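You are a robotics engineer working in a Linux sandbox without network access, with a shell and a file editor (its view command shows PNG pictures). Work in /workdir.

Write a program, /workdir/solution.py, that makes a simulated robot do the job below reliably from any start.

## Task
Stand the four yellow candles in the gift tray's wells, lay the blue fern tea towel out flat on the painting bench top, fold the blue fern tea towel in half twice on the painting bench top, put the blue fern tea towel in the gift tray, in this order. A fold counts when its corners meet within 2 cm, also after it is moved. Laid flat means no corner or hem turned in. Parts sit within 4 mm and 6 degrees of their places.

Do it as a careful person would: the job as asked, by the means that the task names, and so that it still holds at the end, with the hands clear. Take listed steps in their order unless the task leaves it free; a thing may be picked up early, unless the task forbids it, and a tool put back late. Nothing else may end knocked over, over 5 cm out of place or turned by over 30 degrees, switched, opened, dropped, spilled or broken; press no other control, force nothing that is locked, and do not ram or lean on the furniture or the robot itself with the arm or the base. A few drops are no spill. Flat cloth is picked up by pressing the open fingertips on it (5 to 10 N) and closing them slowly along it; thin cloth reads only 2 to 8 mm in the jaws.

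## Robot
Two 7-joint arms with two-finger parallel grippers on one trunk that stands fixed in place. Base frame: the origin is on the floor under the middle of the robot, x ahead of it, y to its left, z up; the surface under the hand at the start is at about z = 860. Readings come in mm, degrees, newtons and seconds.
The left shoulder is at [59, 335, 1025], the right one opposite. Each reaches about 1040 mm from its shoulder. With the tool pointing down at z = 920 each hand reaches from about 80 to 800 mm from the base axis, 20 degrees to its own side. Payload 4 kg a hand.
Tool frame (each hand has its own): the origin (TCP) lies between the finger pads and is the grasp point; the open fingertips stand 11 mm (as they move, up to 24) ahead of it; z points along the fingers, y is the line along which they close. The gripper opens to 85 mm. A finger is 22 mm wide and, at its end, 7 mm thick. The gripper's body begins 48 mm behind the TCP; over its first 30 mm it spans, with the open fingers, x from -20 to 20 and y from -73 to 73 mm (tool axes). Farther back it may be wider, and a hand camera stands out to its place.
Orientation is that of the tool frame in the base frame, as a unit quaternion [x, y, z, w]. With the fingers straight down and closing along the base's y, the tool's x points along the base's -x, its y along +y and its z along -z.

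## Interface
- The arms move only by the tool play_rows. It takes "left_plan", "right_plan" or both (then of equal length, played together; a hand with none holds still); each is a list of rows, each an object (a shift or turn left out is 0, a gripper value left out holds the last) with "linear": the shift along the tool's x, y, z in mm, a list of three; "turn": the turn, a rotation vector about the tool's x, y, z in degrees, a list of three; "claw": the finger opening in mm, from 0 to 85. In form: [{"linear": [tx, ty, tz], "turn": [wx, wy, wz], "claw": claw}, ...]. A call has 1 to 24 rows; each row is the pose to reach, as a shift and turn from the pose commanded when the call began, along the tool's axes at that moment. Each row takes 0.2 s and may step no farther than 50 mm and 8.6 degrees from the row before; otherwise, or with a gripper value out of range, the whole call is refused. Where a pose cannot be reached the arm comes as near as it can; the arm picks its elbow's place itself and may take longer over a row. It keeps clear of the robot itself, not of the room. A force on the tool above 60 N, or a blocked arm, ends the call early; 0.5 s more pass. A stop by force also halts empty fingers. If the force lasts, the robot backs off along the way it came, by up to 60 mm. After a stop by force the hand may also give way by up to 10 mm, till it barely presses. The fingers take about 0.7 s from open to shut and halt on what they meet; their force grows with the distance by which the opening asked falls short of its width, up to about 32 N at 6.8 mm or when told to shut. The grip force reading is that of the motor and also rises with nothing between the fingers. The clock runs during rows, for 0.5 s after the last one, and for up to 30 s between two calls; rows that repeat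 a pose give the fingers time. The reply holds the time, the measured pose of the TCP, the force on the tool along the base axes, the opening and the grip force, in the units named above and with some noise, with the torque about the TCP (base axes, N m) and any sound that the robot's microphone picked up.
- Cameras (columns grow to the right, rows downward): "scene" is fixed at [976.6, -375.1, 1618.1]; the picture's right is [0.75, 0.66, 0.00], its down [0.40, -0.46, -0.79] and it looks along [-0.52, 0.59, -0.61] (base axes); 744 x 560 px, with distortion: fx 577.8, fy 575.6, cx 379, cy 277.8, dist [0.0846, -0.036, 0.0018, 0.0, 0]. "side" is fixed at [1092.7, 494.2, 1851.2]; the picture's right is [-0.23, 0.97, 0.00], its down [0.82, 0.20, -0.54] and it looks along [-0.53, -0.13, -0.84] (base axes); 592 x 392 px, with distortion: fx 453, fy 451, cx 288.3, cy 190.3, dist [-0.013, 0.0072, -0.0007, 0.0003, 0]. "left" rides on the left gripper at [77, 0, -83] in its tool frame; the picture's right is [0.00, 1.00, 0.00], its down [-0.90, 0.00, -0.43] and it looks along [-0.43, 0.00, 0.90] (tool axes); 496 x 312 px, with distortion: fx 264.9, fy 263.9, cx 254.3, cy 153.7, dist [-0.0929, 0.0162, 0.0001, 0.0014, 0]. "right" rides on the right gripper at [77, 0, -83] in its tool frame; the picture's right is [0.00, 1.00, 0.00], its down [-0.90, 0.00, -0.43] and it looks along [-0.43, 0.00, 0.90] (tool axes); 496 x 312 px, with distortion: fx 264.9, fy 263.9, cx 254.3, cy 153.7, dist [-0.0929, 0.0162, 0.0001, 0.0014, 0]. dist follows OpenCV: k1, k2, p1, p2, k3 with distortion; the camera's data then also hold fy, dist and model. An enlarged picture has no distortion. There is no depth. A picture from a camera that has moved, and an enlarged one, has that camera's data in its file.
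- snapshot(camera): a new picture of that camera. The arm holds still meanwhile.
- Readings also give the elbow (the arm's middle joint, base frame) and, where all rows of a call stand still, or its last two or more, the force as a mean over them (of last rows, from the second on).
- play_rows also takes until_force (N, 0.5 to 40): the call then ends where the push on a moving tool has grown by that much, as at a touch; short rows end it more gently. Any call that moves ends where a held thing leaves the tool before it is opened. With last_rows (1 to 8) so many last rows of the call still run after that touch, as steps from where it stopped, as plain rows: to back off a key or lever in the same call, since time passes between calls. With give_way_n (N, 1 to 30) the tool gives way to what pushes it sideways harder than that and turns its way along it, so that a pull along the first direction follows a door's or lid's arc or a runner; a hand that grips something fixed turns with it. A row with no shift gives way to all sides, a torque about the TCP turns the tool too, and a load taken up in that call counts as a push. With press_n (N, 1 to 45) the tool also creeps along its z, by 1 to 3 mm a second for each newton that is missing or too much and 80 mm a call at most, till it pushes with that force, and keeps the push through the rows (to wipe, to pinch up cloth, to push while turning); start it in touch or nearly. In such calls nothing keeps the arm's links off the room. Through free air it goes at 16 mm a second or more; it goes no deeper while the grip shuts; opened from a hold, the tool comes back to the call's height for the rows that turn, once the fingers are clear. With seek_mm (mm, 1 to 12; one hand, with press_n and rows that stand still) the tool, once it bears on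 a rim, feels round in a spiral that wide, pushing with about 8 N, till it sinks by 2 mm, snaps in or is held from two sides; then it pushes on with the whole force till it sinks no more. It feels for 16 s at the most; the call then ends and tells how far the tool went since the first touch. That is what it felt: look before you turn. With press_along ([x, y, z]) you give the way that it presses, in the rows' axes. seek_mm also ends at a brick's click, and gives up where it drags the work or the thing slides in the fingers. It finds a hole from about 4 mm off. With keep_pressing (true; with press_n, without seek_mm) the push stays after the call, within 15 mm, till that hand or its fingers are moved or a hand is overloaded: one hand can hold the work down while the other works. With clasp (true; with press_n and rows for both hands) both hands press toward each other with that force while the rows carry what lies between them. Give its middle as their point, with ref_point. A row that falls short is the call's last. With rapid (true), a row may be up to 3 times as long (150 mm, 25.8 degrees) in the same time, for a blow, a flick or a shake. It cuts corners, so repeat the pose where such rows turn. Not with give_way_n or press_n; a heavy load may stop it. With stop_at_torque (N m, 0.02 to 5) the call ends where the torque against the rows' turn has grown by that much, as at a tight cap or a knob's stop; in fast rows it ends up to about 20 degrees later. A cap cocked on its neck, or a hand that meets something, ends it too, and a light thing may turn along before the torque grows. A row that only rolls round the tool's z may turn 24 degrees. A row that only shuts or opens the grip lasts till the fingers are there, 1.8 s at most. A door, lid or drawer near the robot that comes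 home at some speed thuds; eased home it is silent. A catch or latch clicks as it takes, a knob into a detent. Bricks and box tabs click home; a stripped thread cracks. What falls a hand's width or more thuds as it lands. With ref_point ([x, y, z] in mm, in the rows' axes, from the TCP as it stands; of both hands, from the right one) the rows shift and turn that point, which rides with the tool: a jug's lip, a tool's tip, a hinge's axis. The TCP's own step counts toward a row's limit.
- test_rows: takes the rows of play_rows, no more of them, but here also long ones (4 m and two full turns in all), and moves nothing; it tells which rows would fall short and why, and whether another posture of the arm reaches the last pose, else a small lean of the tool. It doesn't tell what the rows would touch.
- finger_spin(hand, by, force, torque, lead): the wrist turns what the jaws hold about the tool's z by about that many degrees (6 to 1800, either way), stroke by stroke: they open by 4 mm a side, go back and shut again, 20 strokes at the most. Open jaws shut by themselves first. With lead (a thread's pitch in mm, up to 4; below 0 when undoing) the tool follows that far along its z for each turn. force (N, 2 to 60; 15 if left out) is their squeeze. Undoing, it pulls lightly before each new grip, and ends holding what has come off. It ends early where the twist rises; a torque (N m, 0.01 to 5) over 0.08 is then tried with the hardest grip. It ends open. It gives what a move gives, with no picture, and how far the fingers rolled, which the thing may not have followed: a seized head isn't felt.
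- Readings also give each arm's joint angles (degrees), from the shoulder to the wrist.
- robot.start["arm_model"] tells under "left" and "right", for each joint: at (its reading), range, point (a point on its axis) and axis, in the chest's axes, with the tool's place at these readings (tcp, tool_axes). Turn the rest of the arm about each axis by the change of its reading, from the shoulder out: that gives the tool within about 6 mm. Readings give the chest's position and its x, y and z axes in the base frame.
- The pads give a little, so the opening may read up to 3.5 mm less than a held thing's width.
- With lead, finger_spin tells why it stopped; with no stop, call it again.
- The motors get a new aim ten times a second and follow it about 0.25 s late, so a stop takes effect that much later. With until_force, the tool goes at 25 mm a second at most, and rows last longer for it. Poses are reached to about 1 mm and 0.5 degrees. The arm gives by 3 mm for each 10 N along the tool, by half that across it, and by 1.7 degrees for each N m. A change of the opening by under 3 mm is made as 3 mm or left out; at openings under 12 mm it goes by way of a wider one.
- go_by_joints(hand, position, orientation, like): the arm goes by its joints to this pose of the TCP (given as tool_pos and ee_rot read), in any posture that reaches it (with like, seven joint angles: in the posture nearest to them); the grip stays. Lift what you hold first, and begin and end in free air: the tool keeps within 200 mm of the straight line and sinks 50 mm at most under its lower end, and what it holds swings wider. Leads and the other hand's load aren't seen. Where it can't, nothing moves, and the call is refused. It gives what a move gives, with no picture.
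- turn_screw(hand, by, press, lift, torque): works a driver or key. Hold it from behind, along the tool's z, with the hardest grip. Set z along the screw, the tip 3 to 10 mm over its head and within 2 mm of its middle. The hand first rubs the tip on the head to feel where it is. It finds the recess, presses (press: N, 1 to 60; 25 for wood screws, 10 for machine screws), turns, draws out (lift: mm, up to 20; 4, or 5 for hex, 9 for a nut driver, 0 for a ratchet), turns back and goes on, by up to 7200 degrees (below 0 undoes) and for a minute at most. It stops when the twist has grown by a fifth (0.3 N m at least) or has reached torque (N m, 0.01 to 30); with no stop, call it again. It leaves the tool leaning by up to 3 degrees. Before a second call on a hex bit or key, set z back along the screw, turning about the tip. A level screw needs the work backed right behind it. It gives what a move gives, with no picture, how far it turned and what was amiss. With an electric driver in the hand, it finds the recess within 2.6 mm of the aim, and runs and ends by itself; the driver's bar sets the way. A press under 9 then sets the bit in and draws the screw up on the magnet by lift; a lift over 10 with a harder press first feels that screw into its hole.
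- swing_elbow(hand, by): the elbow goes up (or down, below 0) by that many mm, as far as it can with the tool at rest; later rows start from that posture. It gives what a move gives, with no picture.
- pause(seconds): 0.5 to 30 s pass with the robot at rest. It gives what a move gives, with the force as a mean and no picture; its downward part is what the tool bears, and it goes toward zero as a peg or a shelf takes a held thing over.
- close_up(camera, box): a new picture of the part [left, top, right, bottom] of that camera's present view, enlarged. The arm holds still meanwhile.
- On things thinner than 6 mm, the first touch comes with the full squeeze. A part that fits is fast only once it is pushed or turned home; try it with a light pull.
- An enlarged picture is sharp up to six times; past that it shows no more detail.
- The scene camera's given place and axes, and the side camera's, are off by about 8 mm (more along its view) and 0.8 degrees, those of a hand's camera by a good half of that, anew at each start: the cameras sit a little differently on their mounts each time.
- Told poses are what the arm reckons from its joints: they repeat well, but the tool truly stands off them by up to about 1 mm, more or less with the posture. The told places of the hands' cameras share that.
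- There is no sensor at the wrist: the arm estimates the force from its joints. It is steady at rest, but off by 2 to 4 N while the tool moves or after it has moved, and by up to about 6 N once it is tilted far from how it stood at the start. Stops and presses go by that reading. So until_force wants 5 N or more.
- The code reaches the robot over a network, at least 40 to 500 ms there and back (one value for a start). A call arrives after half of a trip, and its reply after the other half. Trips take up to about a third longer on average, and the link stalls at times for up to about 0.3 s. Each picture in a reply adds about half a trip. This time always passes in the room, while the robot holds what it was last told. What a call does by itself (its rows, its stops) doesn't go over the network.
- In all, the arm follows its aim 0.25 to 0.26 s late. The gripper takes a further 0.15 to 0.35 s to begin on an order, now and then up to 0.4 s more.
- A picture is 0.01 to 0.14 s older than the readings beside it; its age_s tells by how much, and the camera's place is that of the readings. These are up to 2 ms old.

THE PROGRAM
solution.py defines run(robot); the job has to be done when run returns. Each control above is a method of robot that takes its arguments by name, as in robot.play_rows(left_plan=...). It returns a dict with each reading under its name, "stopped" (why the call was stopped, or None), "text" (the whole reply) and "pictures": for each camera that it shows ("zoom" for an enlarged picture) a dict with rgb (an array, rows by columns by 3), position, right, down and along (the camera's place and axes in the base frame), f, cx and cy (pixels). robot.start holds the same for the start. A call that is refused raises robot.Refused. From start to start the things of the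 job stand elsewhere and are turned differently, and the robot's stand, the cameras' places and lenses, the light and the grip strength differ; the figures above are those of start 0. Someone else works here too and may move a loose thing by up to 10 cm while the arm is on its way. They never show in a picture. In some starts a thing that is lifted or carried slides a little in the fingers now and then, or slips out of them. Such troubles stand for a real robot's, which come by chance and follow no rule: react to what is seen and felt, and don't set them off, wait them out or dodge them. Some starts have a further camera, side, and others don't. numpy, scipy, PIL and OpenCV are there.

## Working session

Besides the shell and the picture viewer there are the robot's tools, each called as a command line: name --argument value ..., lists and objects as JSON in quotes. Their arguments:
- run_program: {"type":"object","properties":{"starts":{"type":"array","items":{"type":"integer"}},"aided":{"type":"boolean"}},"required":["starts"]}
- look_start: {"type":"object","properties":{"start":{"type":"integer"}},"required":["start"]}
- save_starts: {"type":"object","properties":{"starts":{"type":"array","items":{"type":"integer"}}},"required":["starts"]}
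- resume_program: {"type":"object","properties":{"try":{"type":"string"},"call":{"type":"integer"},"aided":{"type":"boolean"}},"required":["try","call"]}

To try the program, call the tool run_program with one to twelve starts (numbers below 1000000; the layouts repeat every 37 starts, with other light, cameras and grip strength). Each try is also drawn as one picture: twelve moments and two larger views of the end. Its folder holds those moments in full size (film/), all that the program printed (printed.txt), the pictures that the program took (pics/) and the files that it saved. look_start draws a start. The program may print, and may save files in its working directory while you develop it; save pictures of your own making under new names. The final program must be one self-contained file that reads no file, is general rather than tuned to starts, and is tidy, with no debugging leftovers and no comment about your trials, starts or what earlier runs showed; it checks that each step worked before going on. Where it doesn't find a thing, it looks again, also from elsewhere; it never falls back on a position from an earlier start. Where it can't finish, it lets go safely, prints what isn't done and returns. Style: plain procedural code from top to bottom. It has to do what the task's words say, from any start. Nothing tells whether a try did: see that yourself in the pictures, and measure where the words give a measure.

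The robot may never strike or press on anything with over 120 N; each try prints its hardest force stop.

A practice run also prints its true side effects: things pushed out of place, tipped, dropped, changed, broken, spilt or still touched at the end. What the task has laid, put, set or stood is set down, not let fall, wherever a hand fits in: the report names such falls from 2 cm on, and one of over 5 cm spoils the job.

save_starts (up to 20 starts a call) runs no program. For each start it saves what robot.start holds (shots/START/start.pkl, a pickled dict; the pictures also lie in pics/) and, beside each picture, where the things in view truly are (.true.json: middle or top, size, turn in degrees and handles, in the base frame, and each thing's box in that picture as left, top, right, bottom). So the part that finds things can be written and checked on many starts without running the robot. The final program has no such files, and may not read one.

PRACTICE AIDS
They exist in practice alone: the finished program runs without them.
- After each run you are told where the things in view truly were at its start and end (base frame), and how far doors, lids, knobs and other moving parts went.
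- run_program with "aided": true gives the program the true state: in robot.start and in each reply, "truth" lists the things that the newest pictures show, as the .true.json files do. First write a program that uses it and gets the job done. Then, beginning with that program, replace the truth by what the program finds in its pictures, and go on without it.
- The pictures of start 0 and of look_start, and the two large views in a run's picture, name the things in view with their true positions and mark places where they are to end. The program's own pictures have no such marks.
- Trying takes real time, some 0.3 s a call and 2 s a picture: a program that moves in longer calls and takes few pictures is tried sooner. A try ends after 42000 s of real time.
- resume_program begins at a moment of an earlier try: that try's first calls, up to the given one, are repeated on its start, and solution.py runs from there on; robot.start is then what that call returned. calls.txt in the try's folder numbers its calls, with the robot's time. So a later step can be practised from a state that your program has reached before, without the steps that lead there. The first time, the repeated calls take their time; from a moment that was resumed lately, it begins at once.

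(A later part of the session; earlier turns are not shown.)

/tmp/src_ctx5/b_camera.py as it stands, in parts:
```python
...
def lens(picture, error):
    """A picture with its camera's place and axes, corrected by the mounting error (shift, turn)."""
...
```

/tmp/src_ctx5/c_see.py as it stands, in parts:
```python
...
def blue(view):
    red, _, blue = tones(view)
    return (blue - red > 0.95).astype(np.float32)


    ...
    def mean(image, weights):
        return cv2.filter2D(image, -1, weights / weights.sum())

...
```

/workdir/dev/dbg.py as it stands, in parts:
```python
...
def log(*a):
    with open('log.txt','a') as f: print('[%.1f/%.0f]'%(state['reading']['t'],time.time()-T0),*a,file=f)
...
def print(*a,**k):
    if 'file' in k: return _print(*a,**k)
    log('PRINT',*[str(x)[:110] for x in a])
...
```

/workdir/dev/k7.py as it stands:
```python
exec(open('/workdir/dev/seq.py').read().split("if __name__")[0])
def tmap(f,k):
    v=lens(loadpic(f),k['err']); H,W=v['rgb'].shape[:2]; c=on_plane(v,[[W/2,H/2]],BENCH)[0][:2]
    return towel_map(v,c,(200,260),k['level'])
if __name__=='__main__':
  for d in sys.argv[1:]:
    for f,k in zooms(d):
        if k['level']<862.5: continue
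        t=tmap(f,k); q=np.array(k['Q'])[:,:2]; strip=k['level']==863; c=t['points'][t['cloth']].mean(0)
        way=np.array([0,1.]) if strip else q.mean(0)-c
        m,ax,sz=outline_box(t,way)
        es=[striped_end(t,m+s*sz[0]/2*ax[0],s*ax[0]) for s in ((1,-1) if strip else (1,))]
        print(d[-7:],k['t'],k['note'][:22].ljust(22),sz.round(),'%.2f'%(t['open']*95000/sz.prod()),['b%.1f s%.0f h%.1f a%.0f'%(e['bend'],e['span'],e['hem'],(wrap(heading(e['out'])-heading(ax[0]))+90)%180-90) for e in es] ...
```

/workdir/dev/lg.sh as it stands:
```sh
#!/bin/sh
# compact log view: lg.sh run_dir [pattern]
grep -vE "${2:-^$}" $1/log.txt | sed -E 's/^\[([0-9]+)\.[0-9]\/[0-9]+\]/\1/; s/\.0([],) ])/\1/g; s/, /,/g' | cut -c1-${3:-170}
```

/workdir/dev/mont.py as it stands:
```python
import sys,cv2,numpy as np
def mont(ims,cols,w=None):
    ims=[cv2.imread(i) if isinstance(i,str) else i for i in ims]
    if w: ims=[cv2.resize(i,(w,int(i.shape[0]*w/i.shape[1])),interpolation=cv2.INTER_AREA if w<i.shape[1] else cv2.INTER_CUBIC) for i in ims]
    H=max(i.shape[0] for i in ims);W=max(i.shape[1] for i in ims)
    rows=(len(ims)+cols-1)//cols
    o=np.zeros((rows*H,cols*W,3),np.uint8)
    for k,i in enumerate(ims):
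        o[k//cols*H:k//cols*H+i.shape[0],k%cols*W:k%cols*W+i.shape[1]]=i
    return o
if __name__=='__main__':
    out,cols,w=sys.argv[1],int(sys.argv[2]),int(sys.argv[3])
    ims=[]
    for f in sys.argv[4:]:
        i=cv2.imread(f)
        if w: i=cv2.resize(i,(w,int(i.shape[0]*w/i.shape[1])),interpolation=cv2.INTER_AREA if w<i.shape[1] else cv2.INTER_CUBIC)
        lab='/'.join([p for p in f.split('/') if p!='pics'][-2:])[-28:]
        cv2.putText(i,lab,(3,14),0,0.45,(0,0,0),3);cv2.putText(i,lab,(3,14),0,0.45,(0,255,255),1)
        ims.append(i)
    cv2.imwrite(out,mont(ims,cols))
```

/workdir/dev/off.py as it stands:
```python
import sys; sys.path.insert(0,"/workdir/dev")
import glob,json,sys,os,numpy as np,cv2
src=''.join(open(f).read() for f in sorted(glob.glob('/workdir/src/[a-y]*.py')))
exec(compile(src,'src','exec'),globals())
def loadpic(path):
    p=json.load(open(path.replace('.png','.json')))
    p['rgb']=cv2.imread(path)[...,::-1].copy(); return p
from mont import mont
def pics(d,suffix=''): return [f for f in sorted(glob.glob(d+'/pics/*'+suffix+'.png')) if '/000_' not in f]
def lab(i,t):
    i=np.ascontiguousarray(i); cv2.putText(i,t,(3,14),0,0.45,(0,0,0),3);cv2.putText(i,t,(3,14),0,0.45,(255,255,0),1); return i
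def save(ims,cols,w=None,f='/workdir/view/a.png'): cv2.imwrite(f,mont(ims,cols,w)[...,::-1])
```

View /workdir/view/a.png

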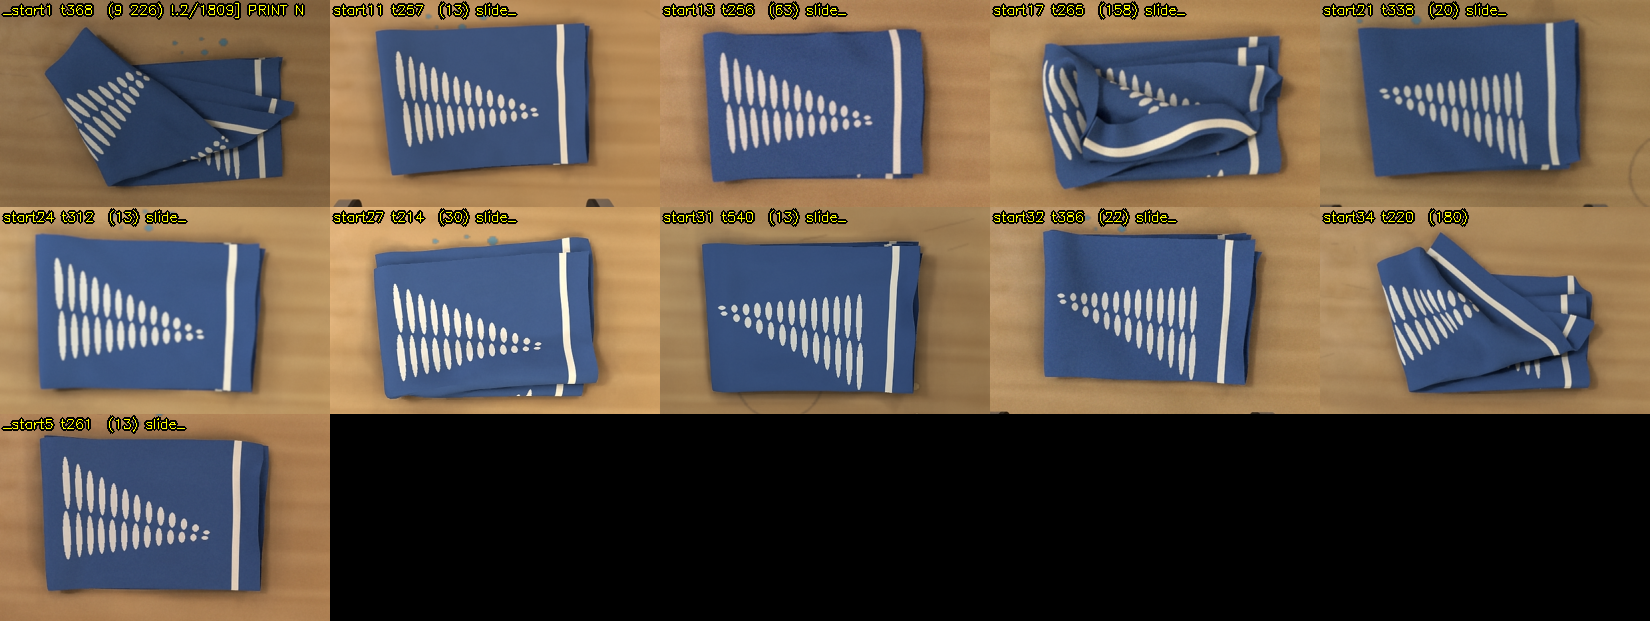

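```bash
cd /workdir; python3 dev/k7.py runs/037_start* runs/036_start* | sed "s/'//g; s/start//" | cut -c1-130; sh dev/lg.sh runs/037_start1 "SEE|corners|outline|striped|well_f|pairs" | tail -26
```

```text
_1 256  (11 4) fold_a ! cloth [380. 129.] 0.98 [b3.9 s125 h20.9 a-1, b3.9 s124 h21.2 a1]
_1 278  (11 5) fold_a !pped i [380. 130.] 0.94 [b3.8 s126 h20.0 a-1, b3.8 s125 h21.6 a0]
_1 290  (11 5) fold_a ! right [379. 129.] 0.95 [b4.1 s126 h20.6 a-1, b3.9 s125 h21.2 a1]
_1 306  (9 5) fold_a !pped in [371. 129.] 0.94 [b3.8 s125 h17.9 a2, b3.8 s126 h21.5 a1]
_1 318  (9 4) fold_a ! right  [371. 129.] 0.94 [b4.0 s125 h18.6 a2, b3.9 s126 h21.5 a1]
_1 335  (9 4) fold_a          [374. 130.] 0.93 [b4.0 s125 h18.6 a1, b3.9 s125 h21.5 a1]
_1 368  (9 226) !.2/1809] PRI [160. 261.] 0.71 [b12.0 s141 h13.1 a7]
11 225  (7 2) fold_a          [382. 130.] 0.97 [b4.5 s127 h20.7 a-1, b4.4 s128 h21.4 a1]
11 257  (13) slide_           [193. 134.] 0.96 [b4.0 s128 h24.6 a0]
11 293  (13) scoop put_in     [192. 131.] 0.98 [b3.4 s126 h23.4 a0]
11 336  (12)                  [191. 135.] 0.96 [b4.5 s129 h24.7 a1]
13 231  (58 43) fold_a        [378. 131.] 0.95 [b6.9 s123 h21.7 a-3, b5.4 s125 h22.7 a1]
13 256  (63) slide_           [190. 128.] 0.98 [b6.9 s128 h22.7 a1]
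13 288  (62) slide_           [191. 127.] 0.98 [b5.1 s124 h23.1 a-0]
13 312  (63) scoop put_in ! l [190. 126.] 0.98 [b4.4 s125 h21.4 a-0]
13 373  (62) !.8/2101] PRINT  [191. 141.] 0.93 [b4.9 s128 h23.4 a1]
17 220  (39 57) fold_a        [389. 126.] 0.92 [b8.3 s126 h24.7 a-2, b9.9 s111 h22.9 a6]
17 265  (158) slide_          [196. 120.] 0.92 [b10.8 s112 h22.0 a2]
17 301  (148)                 [193. 119.] 0.87 [b11.1 s104 h20.9 a-3]
21 293  (13 24) fold_a        [383. 130.] 0.97 [b4.7 s125 h20.4 a-0, b5.6 s129 h20.7 a1]
21 338  (20) slide_           [194. 133.] 0.96 [b6.9 s129 h24.5 a1]
21 375  (22) scoop put_in     [194. 132.] 0.96 [b6.5 s128 h23.1 a0]
21 421  (22)                  [194. 134.] 0.96 [b4.3 s129 h22.8 a1]
24 282  (8 5) fold_a          [380. 127.] 0.97 [b5.7 s125 h19.5 a-1, b4.7 s123 h20.9 a0]
24 312  (13) slide_           [193. 131.] 0.97 [b4.4 s126 h24.0 a1]
24 345  (18) slide_           [193. 130.] 0.98 [b4.1 s126 h24.0 a1]
24 371  (18) scoop put_in     [190. 130.] 0.98 [b3.9 s126 h22.3 a0]
24 415  (11)                  [192. 131.] 0.97 [b3.8 s128 h24.5 a1]
27 184  (32 17) fold_a        [388. 140.] 0.89 [b4.9 s121 h21.7 a-8, b4.9 s139 h26.5 a4]
27 214  (30) slide_           [199. 140.] 0.92 [b9.1 s139 h23.9 a3]
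27 249  (29) slide_           [193. 141.] 0.94 [b9.4 s139 h23.6 a1]
27 272  (30) scoop put_in     [194. 139.] 0.94 [b9.6 s139 h22.3 a1]
27 311  (28)                  [194. 139.] 0.94 [b9.6 s138 h24.1 a2]
31 499  (10 17) fold_a        [383. 129.] 0.98 [b5.4 s126 h21.9 a-3, b4.5 s126 h21.2 a2]
31 540  (13) slide_           [190. 135.] 0.98 [b3.8 s134 h22.6 a-0]
31 570  (23) scoop put_in     [190. 134.] 0.97 [b3.2 s129 h20.0 a-1]
31 614  (13)                  [192. 134.] 0.97 [b3.6 s133 h23.4 a-0]
32 346  (7 6) fold_a          [382. 131.] 0.95 [b3.9 s127 h21.3 a-2, b4.5 s125 h21.0 a2]
32 386  (22) slide_           [192. 135.] 0.96 [b5.3 s134 h25.1 a2]
32 419  (22) scoop put_in     [193. 134.] 0.96 [b4.0 s129 h23.6 a1]
32 461  (21)                  [194. 136.] 0.95 [b7.9 s133 h24.9 a1]
34 190  (24 62) fold_a        [388. 131.] 0.90 [b6.9 s128 h23.7 a-1, b7.2 s116 h22.9 a8]
34 220  (180)                 [217. 159.] 0.75 [b10.3 s114 h23.5 a-1]
34 407  (19 39) fold_a        [387. 121.] 0.90 [b11.1 s103 h22.6 a-2, b8.5 s114 h25.0 a6]
34 435  (52) slide_           [195. 121.] 0.93 [b4.7 s107 h18.2 a2]
34 467  (50) slide_           [194. 120.] 0.96 [b3.7 s113 h19.1 a1]
34 488  (50) slide_           [195. 123.] 0.93 [b3.8 s108 h19.0 a2]
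34 510  (51) scoop put_in     [194. 122.] 0.94 [b3.8 s109 h19.2 a2]
34 551  (52)                  [196. 122.] 0.94 [b4.7 s108 h21.3 a0]
_5 235  (9 4) fold_a          [384. 130.] 0.96 [b4.5 s125 h20.2 a-2, b5.6 s124 h20.7 a2]
_5 261  (13) slide_           [192. 131.] 0.98 [b3.7 s128 h24.2 a2]
_5 293  (16) slide_           [193. 137.] 0.93 [b8.5 s135 h24.1 a-2]
_5 315  (17) scoop put_in     [189. 135.] 0.96 [b8.6 s134 h21.4 a-1]
_5 355  (14)                  [190. 135.] 0.97 [b7.6 s135 h23.6 a-0]
_0 381  (9 22) fold_a         [386. 134.] 0.89 [b6.4 s129 h26.1 a-3, b7.8 s111 h23.2 a7]
_0 430  (59)                  [148. 198.] 0.81 [b10.2 s46 h15.7 a38]
_1 354  (7 14) fold_a         [381. 135.] 0.92 [b4.7 s126 h20.4 a-4, b4.1 s127 h21.4 a3]
_1 394  (10) slide_           [191. 131.] 0.98 [b4.1 s130 h22.9 a0]
_1 415  (30) scoop put_in     [185. 132.] 0.96 [b3.1 s125 h17.2 a1]
_1 454  (134)                 [187. 132.] 0.94 [b3.9 s120 h22.9 a-2]
24 457  (22 12) fold_a        [379. 135.] 0.90 [b6.4 s119 h25.4 a-10, b6.9 s129 h20.4 a3]
24 500  (30)                  [195. 140.] 0.92 [b6.3 s136 h22.4 a1]
31 382  (54 11) fold_a        [386. 112.] 0.90 [b5.4 s111 h22.6 a-6, b5.3 s97 h20.0 a1]
31 434  (116)                 [203. 128.] 0.85 [b5.6 s118 h25.1 a9]
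_4 303  (7 5) fold_a          [383. 130.] 0.97 [b5.1 s129 h20.4 a-2, b4.0 s125 h21.2 a2]
_4 356  (7) slide_            [193. 131.] 0.99 [b3.9 s130 h23.6 a-0]
_4 382  (22) scoop            [179. 133.] 0.96 [b14.0 s122 h28.6 a15]
_5 391  (12 17) fold_a        [386. 131.] 0.96 [b5.8 s129 h20.4 a-3, b4.7 s124 h23.9 a5]
_5 429  (32) slide_           [189. 134.] 0.88 [b9.4 s108 h21.2 a13]
_5 455  (34) slide_           [190. 133.] 0.93 [b11.4 s112 h20.9 a2]
_5 478  (37) scoop put_in     [189. 132.] 0.95 [b11.5 s111 h21.6 a3]
_5 516  (37)                  [197. 134.] 0.96 [b4.6 s123 h21.3 a-2]
_7 283  (22 20) fold_a        [392. 133.] 0.92 [b6.0 s120 h20.3 a-6, b6.2 s128 h23.0 a4]
_7 319  (128) slide_          [197. 132.] 0.95 [b11.3 s122 h22.2 a2]
_7 343  (130) scoop put_in    [194. 135.] 0.92 [b12.2 s115 h21.3 a4]
_7 393  (127)                 [195. 133.] 0.96 [b10.5 s129 h21.8 a1]
290 pinch {right:([475.4,-239.6],-1.93)}
296 SHORT {right:(([475.4,-239.6,886],-1.93,[-0.1,-2.5],None),([475.4,-239.6,864],-1.93,[-0.1,-2.5],None))}
296    | l [478.3,319.3,1140] F[-1.1,-0.3,-0.1] gap 84.8 gf 0.1 | r [481.9,-241.9,884.3] F[2.4,-6,36] gap 62.4 gf 20.5
296 t: 296.8 left_tool_pos: [478.2,319.2,1164] left_ee_rot: [0.907,0.422,0.003,0] left_force: [-1.1,-0.3,-0.1] left_moment: [0.09,-0.24,-0.19] left_finger_gap: 84.8 left_
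296   shut r z24 gap 62.4 gf 20 F[2,-6,36]
296 PRINT Taking up the towel again: the right hand fell short
301 SHORT {right:([481.8,-243.2,960],None,None,None)}
301    | l [479.4,320.1,1139.9] F[-0.8,-0.7,-0.5] gap 60.1 gf 0 | r [476,-239.1,941.8] F[0.3,0.6,-1.1] gap 60.7 gf 0.0
301 t: 301.9 left_tool_pos: [479.3,320,1163.9] left_ee_rot: [0.907,0.422,0.003,0] left_force: [-0.8,-0.7,-0.5] left_moment: [0.03,-0.24,-0.09] left_finger_gap: 60.1 left_
301 PRINT Taking up the towel again: the right hand fell short
306 DO fold_across
306 pinch {right:([476.3,-249.8],0.32)}
311 STOP stopped in row 4 (right hand): the force on the tool passed its limit at 60 N (the reading
311   shut r z30 gap 50.5 gf 1 F[0,1,3]
311 PRINT Taking up the towel again: stopped in row 4 (right hand): the force on the tool passed its limit at 60 N (the readings are from after the
318 DO fold_across
318 pinch {right:([475.7,-248.9],0.22)}
324 SHORT {right:(([475.7,-248.9,886],0.22,[0,-2.5],None),([475.7,-248.9,864],0.22,[0,-2.5],None))}
324    | l [480,310.3,1139.7] F[0.6,-1.1,0] gap 84.8 gf 0 | r [480.6,-256.6,882.5] F[1.6,-12.1,34.7] gap 62 gf 20.1
324 t: 324 left_tool_pos: [480,310.3,1163.7] left_ee_rot: [0.907,0.422,0,0.001] left_force: [0.6,-1.1,0] left_moment: [0.1,-0.14,-0.07] left_finger_gap: 84.8 left_grasp_f
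324   shut r z22 gap 62 gf 20 F[2,-12,35]
324 PRINT Taking up the towel again: the right hand fell short
335 DO fold_across
335 pinch {right:([477.4,-245.2],-0.99)}
347   shut r z3 gap 5.6 gf 4 F[0,1,10]
368 PRINT Not done: late
```

```bash
cd /workdir; cat > dev/k11.py <<'E'
exec(open('/workdir/dev/off.py').read())
import re
ims=[]
for d in sys.argv[1:]:
    L=open(d+'/log.txt').read(); m=re.search(r'\[([\d.]+)/\d+\]   hanging',L)
    if not m: continue
    fs=[f for f in pics(d) if 'zoom' not in f]; 
    zs=pics(d,'_zoom'); c=[l.split() for l in open(d+'/calls.txt')]
    n=len([x for x in c if float(x[1])<=float(m.group(1))+.01 and x[3]!='snapshot'])
    # picture numbers count calls with the start's extras, so go by order of snapshots
    snaps=[float(x[1]) for x in c if x[3]=='snapshot']; k=next(i for i,t in enumerate(snaps) if t>=float(m.group(1))-.01)
    f=fs[k]; v=lens(loadpic(f),np.zeros(6)); b=blue(v)
    print(d,f[-13:],'blue %.3f'%b.mean(),'widths',[(int(b[r].sum())) for r in range(60,220,20)])
    ims.append(lab(v['rgb'],d[5:]))
save(ims,5,320)
E
python3 dev/k11.py runs/036_start* runs/037_start*; grep -l "well has been" runs/*/log.txt; grep -h "PRINT" runs/0{24,36,37}*/log.txt | sed 's/.*PRINT//' | cut -c1-70 | sort | uniq -c | sort -rn
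```

```text
runs/036_start1 244_right.png blue 0.107 widths [28, 63, 157, 178, 128, 107, 91, 36]
runs/036_start5 /290_left.png blue 0.071 widths [31, 40, 55, 65, 95, 75, 60, 56]
runs/036_start7 /226_left.png blue 0.077 widths [43, 43, 57, 92, 102, 85, 85, 44]
runs/037_start11 /162_left.png blue 0.068 widths [9, 46, 50, 66, 86, 108, 91, 34]
runs/037_start13 /178_left.png blue 0.104 widths [39, 65, 55, 94, 105, 114, 22, 126]
runs/037_start21 /181_left.png blue 0.051 widths [0, 60, 64, 74, 69, 43, 29, 11]
runs/037_start24 /193_left.png blue 0.069 widths [0, 31, 50, 49, 66, 90, 116, 78]
runs/037_start27 /164_left.png blue 0.057 widths [47, 70, 73, 77, 55, 33, 15, 9]
runs/037_start31 /266_left.png blue 0.077 widths [35, 66, 79, 111, 91, 72, 55, 30]
runs/037_start32 /224_left.png blue 0.054 widths [13, 74, 67, 64, 47, 39, 28, 17]
runs/037_start34 /282_left.png blue 0.076 widths [49, 82, 91, 92, 71, 52, 34, 15]
runs/037_start5 /192_left.png blue 0.074 widths [15, 47, 69, 68, 81, 80, 117, 60]
     14  Spreading the towel again: the left hand fell short
     13  Spreading the towel again: the right hand fell short
      6  Beginning a candle again: the candle has been moved
      4  enough
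      3  Taking up the towel again: the right hand fell short
      3  Spreading the towel again: the cloth is not in the fingers
      2  the left hand fell short
      2  Taking up the towel again: stopped in row 4 (right hand): the force o
      2  Not done: late
      2  Not done: enough
      1  the towel does not lie flat
      1  Taking up the towel again: the left hand fell short
      1  Taking up the towel again: the cloth is not in the fingers
      1  Spreading the towel again: stopped in row 3 (left hand): the held thi
      1  Beginning a candle again: the left hand fell short
      1  Beginning a candle again: the candle does not go into its well
      1  Beginning a candle again: stopped in row 4 (right hand): the held thi
      1  Beginning a candle again: stopped in row 14 (left hand): the held thi
```

View /workdir/view/a.png

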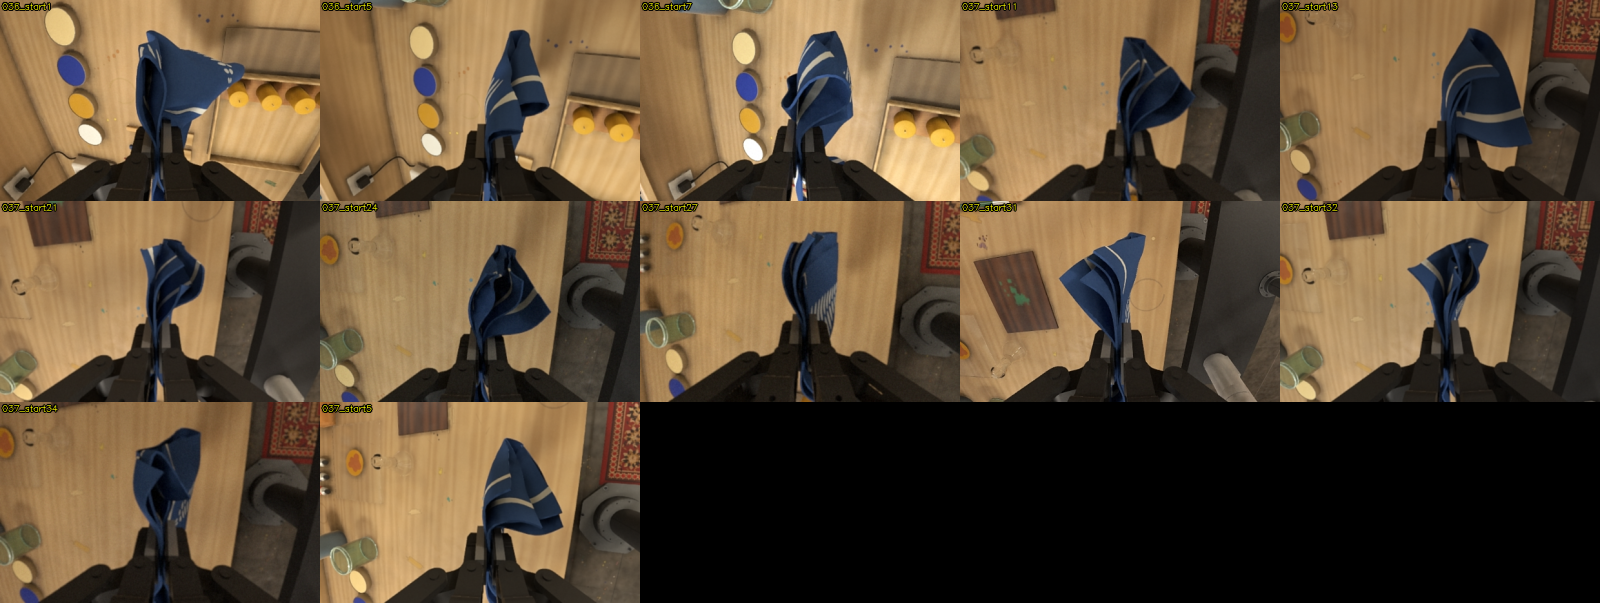

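```bash
cd /workdir; python3 - <<'E'
import glob,re,json,ast,numpy as np
for d in sorted(glob.glob('runs/03[67]_start*')):
    L=open(d+'/log.txt').read(); n=int(d.split('start')[1])
    if 'level 878' not in L: continue
    T=json.load(open(glob.glob('shots/%d/**/*scene.true.json'%n,recursive=True)[0])); T=T if isinstance(T,list) else T.get('things',T)
    X,Y,_=[t for t in T if 'bench top' in t['name'] and 'top' in t][0]['top']
    s=L[L.index('level 878'):]; m=re.search(r'outline_box -> (.*)',s).group(1); b=ast.literal_eval(m)
    print(d[5:],X,Y,(np.array(b[0])-[X-295,Y+147]).round(),np.degrees(np.arctan2(b[1][0][1],b[1][0][0])).round())
E
sh dev/lg.sh runs/037_start3 "corners|seen|find_c|mount|outline" 150| tail -75; N=7 STEPMM=2.6 python3 dev/seq.py runs/037_start3 runs/036_start3
```

```text
036_start1 790.0 -100.0 [-4.  0.] -177.0
036_start5 890.0 250.0 [-6. -4.] 175.0
036_start7 890.0 200.0 [ -5. -12.] 177.0
037_start11 790.0 300.0 [2. 5.] 180.0
037_start21 790.0 400.0 [-1. -0.] -178.0
037_start24 840.0 250.0 [2. 8.] -179.0
037_start27 890.0 150.0 [-2. -6.] 180.0
037_start31 740.0 650.0 [4. 7.] -177.0
037_start32 840.0 350.0 [-3.  5.] -178.0
037_start34 840.0 250.0 [4. 5.] 178.0
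037_start5 890.0 250.0 [-0. -3.] -180.0
41 DO stand_up
42 STOP stopped in row 4 (right hand): the held thing left the tool; the commanded pose is now the
42 PRINT Beginning a candle again: stopped in row 4 (right hand): the held thing left the tool; the commanded pose is now the measured one
56 DO put_in_well
82 true [([458,-23,902],0),([484,-117,898],0),([577,-105,898],0),([720,-121,877],90)]
88 room [553.7,-382.6]
92 SEE area 0.254 right [-0.1,0,3.3,-0,-0,0] level 862.0
92 DO drag
92 pinch {right:([480,-637.7],89.16)}
100   shut r z2 gap 4.5 gf 25 F[4,0,9]
111 SEE area 0.623 right [-0.1,0,3.3,-0,-0,0] level 862.0
111 DO lay
111 pinch {left:([571.4,-231.7],-74.43),right:([439.2,-453.1],-114.04)}
120 STOP stopped in row 4 (left hand): the held thing left the tool; the commanded pose is now the 
120   shut l z7 gap 0 gf 20 F[1,0,1] r z2 gap 2.9 gf 11 F[0,0,3]
120 PRINT Spreading the towel again: the cloth is not in the fingers
131 SEE area 0.652 right [-0.1,0,3.3,-0,-0,0] level 862.0
131 DO lay
131 pinch {left:([575.9,-226.5],-84.40),right:([438.7,-455.3],-111.41)}
141   shut l z6 gap 0 gf 20 F[1,2,9] r z2 gap 2.4 gf 25 F[1,0,8]
141 PRINT Spreading the towel again: the cloth is not in the fingers
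153 SEE area 0.668 right [-0.1,0,3.3,-0,-0,0] level 862.0
153 DO drag
153 pinch {right:([554.1,-538.5],-133.19)}
162   shut r z2 gap 2.4 gf 25 F[1,0,9]
173 SEE area 0.769 right [-0.1,0,3.3,-0,-0,0] level 862.0
173 DO drag
173 pinch {right:([587.8,-341.5],-4.61)}
181   shut r z3 gap 4 gf 25 F[2,-1,9]
186   lifted
197 SEE area 0.515 right [-0.1,0,3.3,-0,-0,0] level 862.0
197 DO lay
197 pinch {left:([581,-248.8],-60.09),right:([502.1,-479.2],-101.60)}
211   shut l z5 gap 0 gf 20 F[1,3,9] r z2 gap 4.5 gf 3 F[0,0,9]
211 PRINT Spreading the towel again: the cloth is not in the fingers
223 SEE area 0.527 right [-0.1,0,3.3,-0,-0,0] level 862.0
223 DO drag
223 pinch {right:([617.7,-509.2],-105.29)}
232   shut r z3 gap 11.2 gf 22 F[-2,0,9]
243 SEE area 0.547 right [-0.1,0,3.3,-0,-0,0] level 862.0
243 DO drag
243 pinch {right:([601.3,-391.7],16.27)}
251   shut r z3 gap 8.3 gf 20 F[-1,0,10]
255   lifted
266 SEE area 0.345 right [-0.1,0,3.3,-0,-0,0] level 862.0
266 DO lay
266 pinch {left:([581.4,-239.3],-38.36),right:([540.7,-492.5],-106.76)}
277   shut l z5 gap 6.7 gf 21 F[0,2,10] r z3 gap 8.8 gf 24 F[2,0,10]
282   taut True W 271 l z264 gap 2.9 gf 10 F[-2,-1,3] r z264 gap 7.7 gf 21 F[0,2,-1]
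306 SEE area 0.528 right [-0.1,0,3.3,-0,-0,0] level 862.0
306 DO drag
306 pinch {right:([606.9,-534.3],112.93)}
318   shut r z3 gap 3.2 gf 9 F[-1,-1,9]
326   lifted
338 SEE area 0.631 right [-0.1,0,3.3,-0,-0,0] level 862.0
338 DO drag
338 pinch {right:([520.7,-582.9],-75.72)}
347   shut r z2 gap 12.5 gf 24 F[1,1,11]
356 SEE area 0.648 right [-0.1,0,3.3,-0,-0,0] level 862.0
356 DO drag
356 pinch {right:([530.5,-302.9],129.24)}
366   shut r z2 gap 2.4 gf 24 F[-1,0,8]
377 SEE area 0.688 right [-0.1,0,3.3,-0,-0,0] level 862.0
377 PRINT Not done: enough
```

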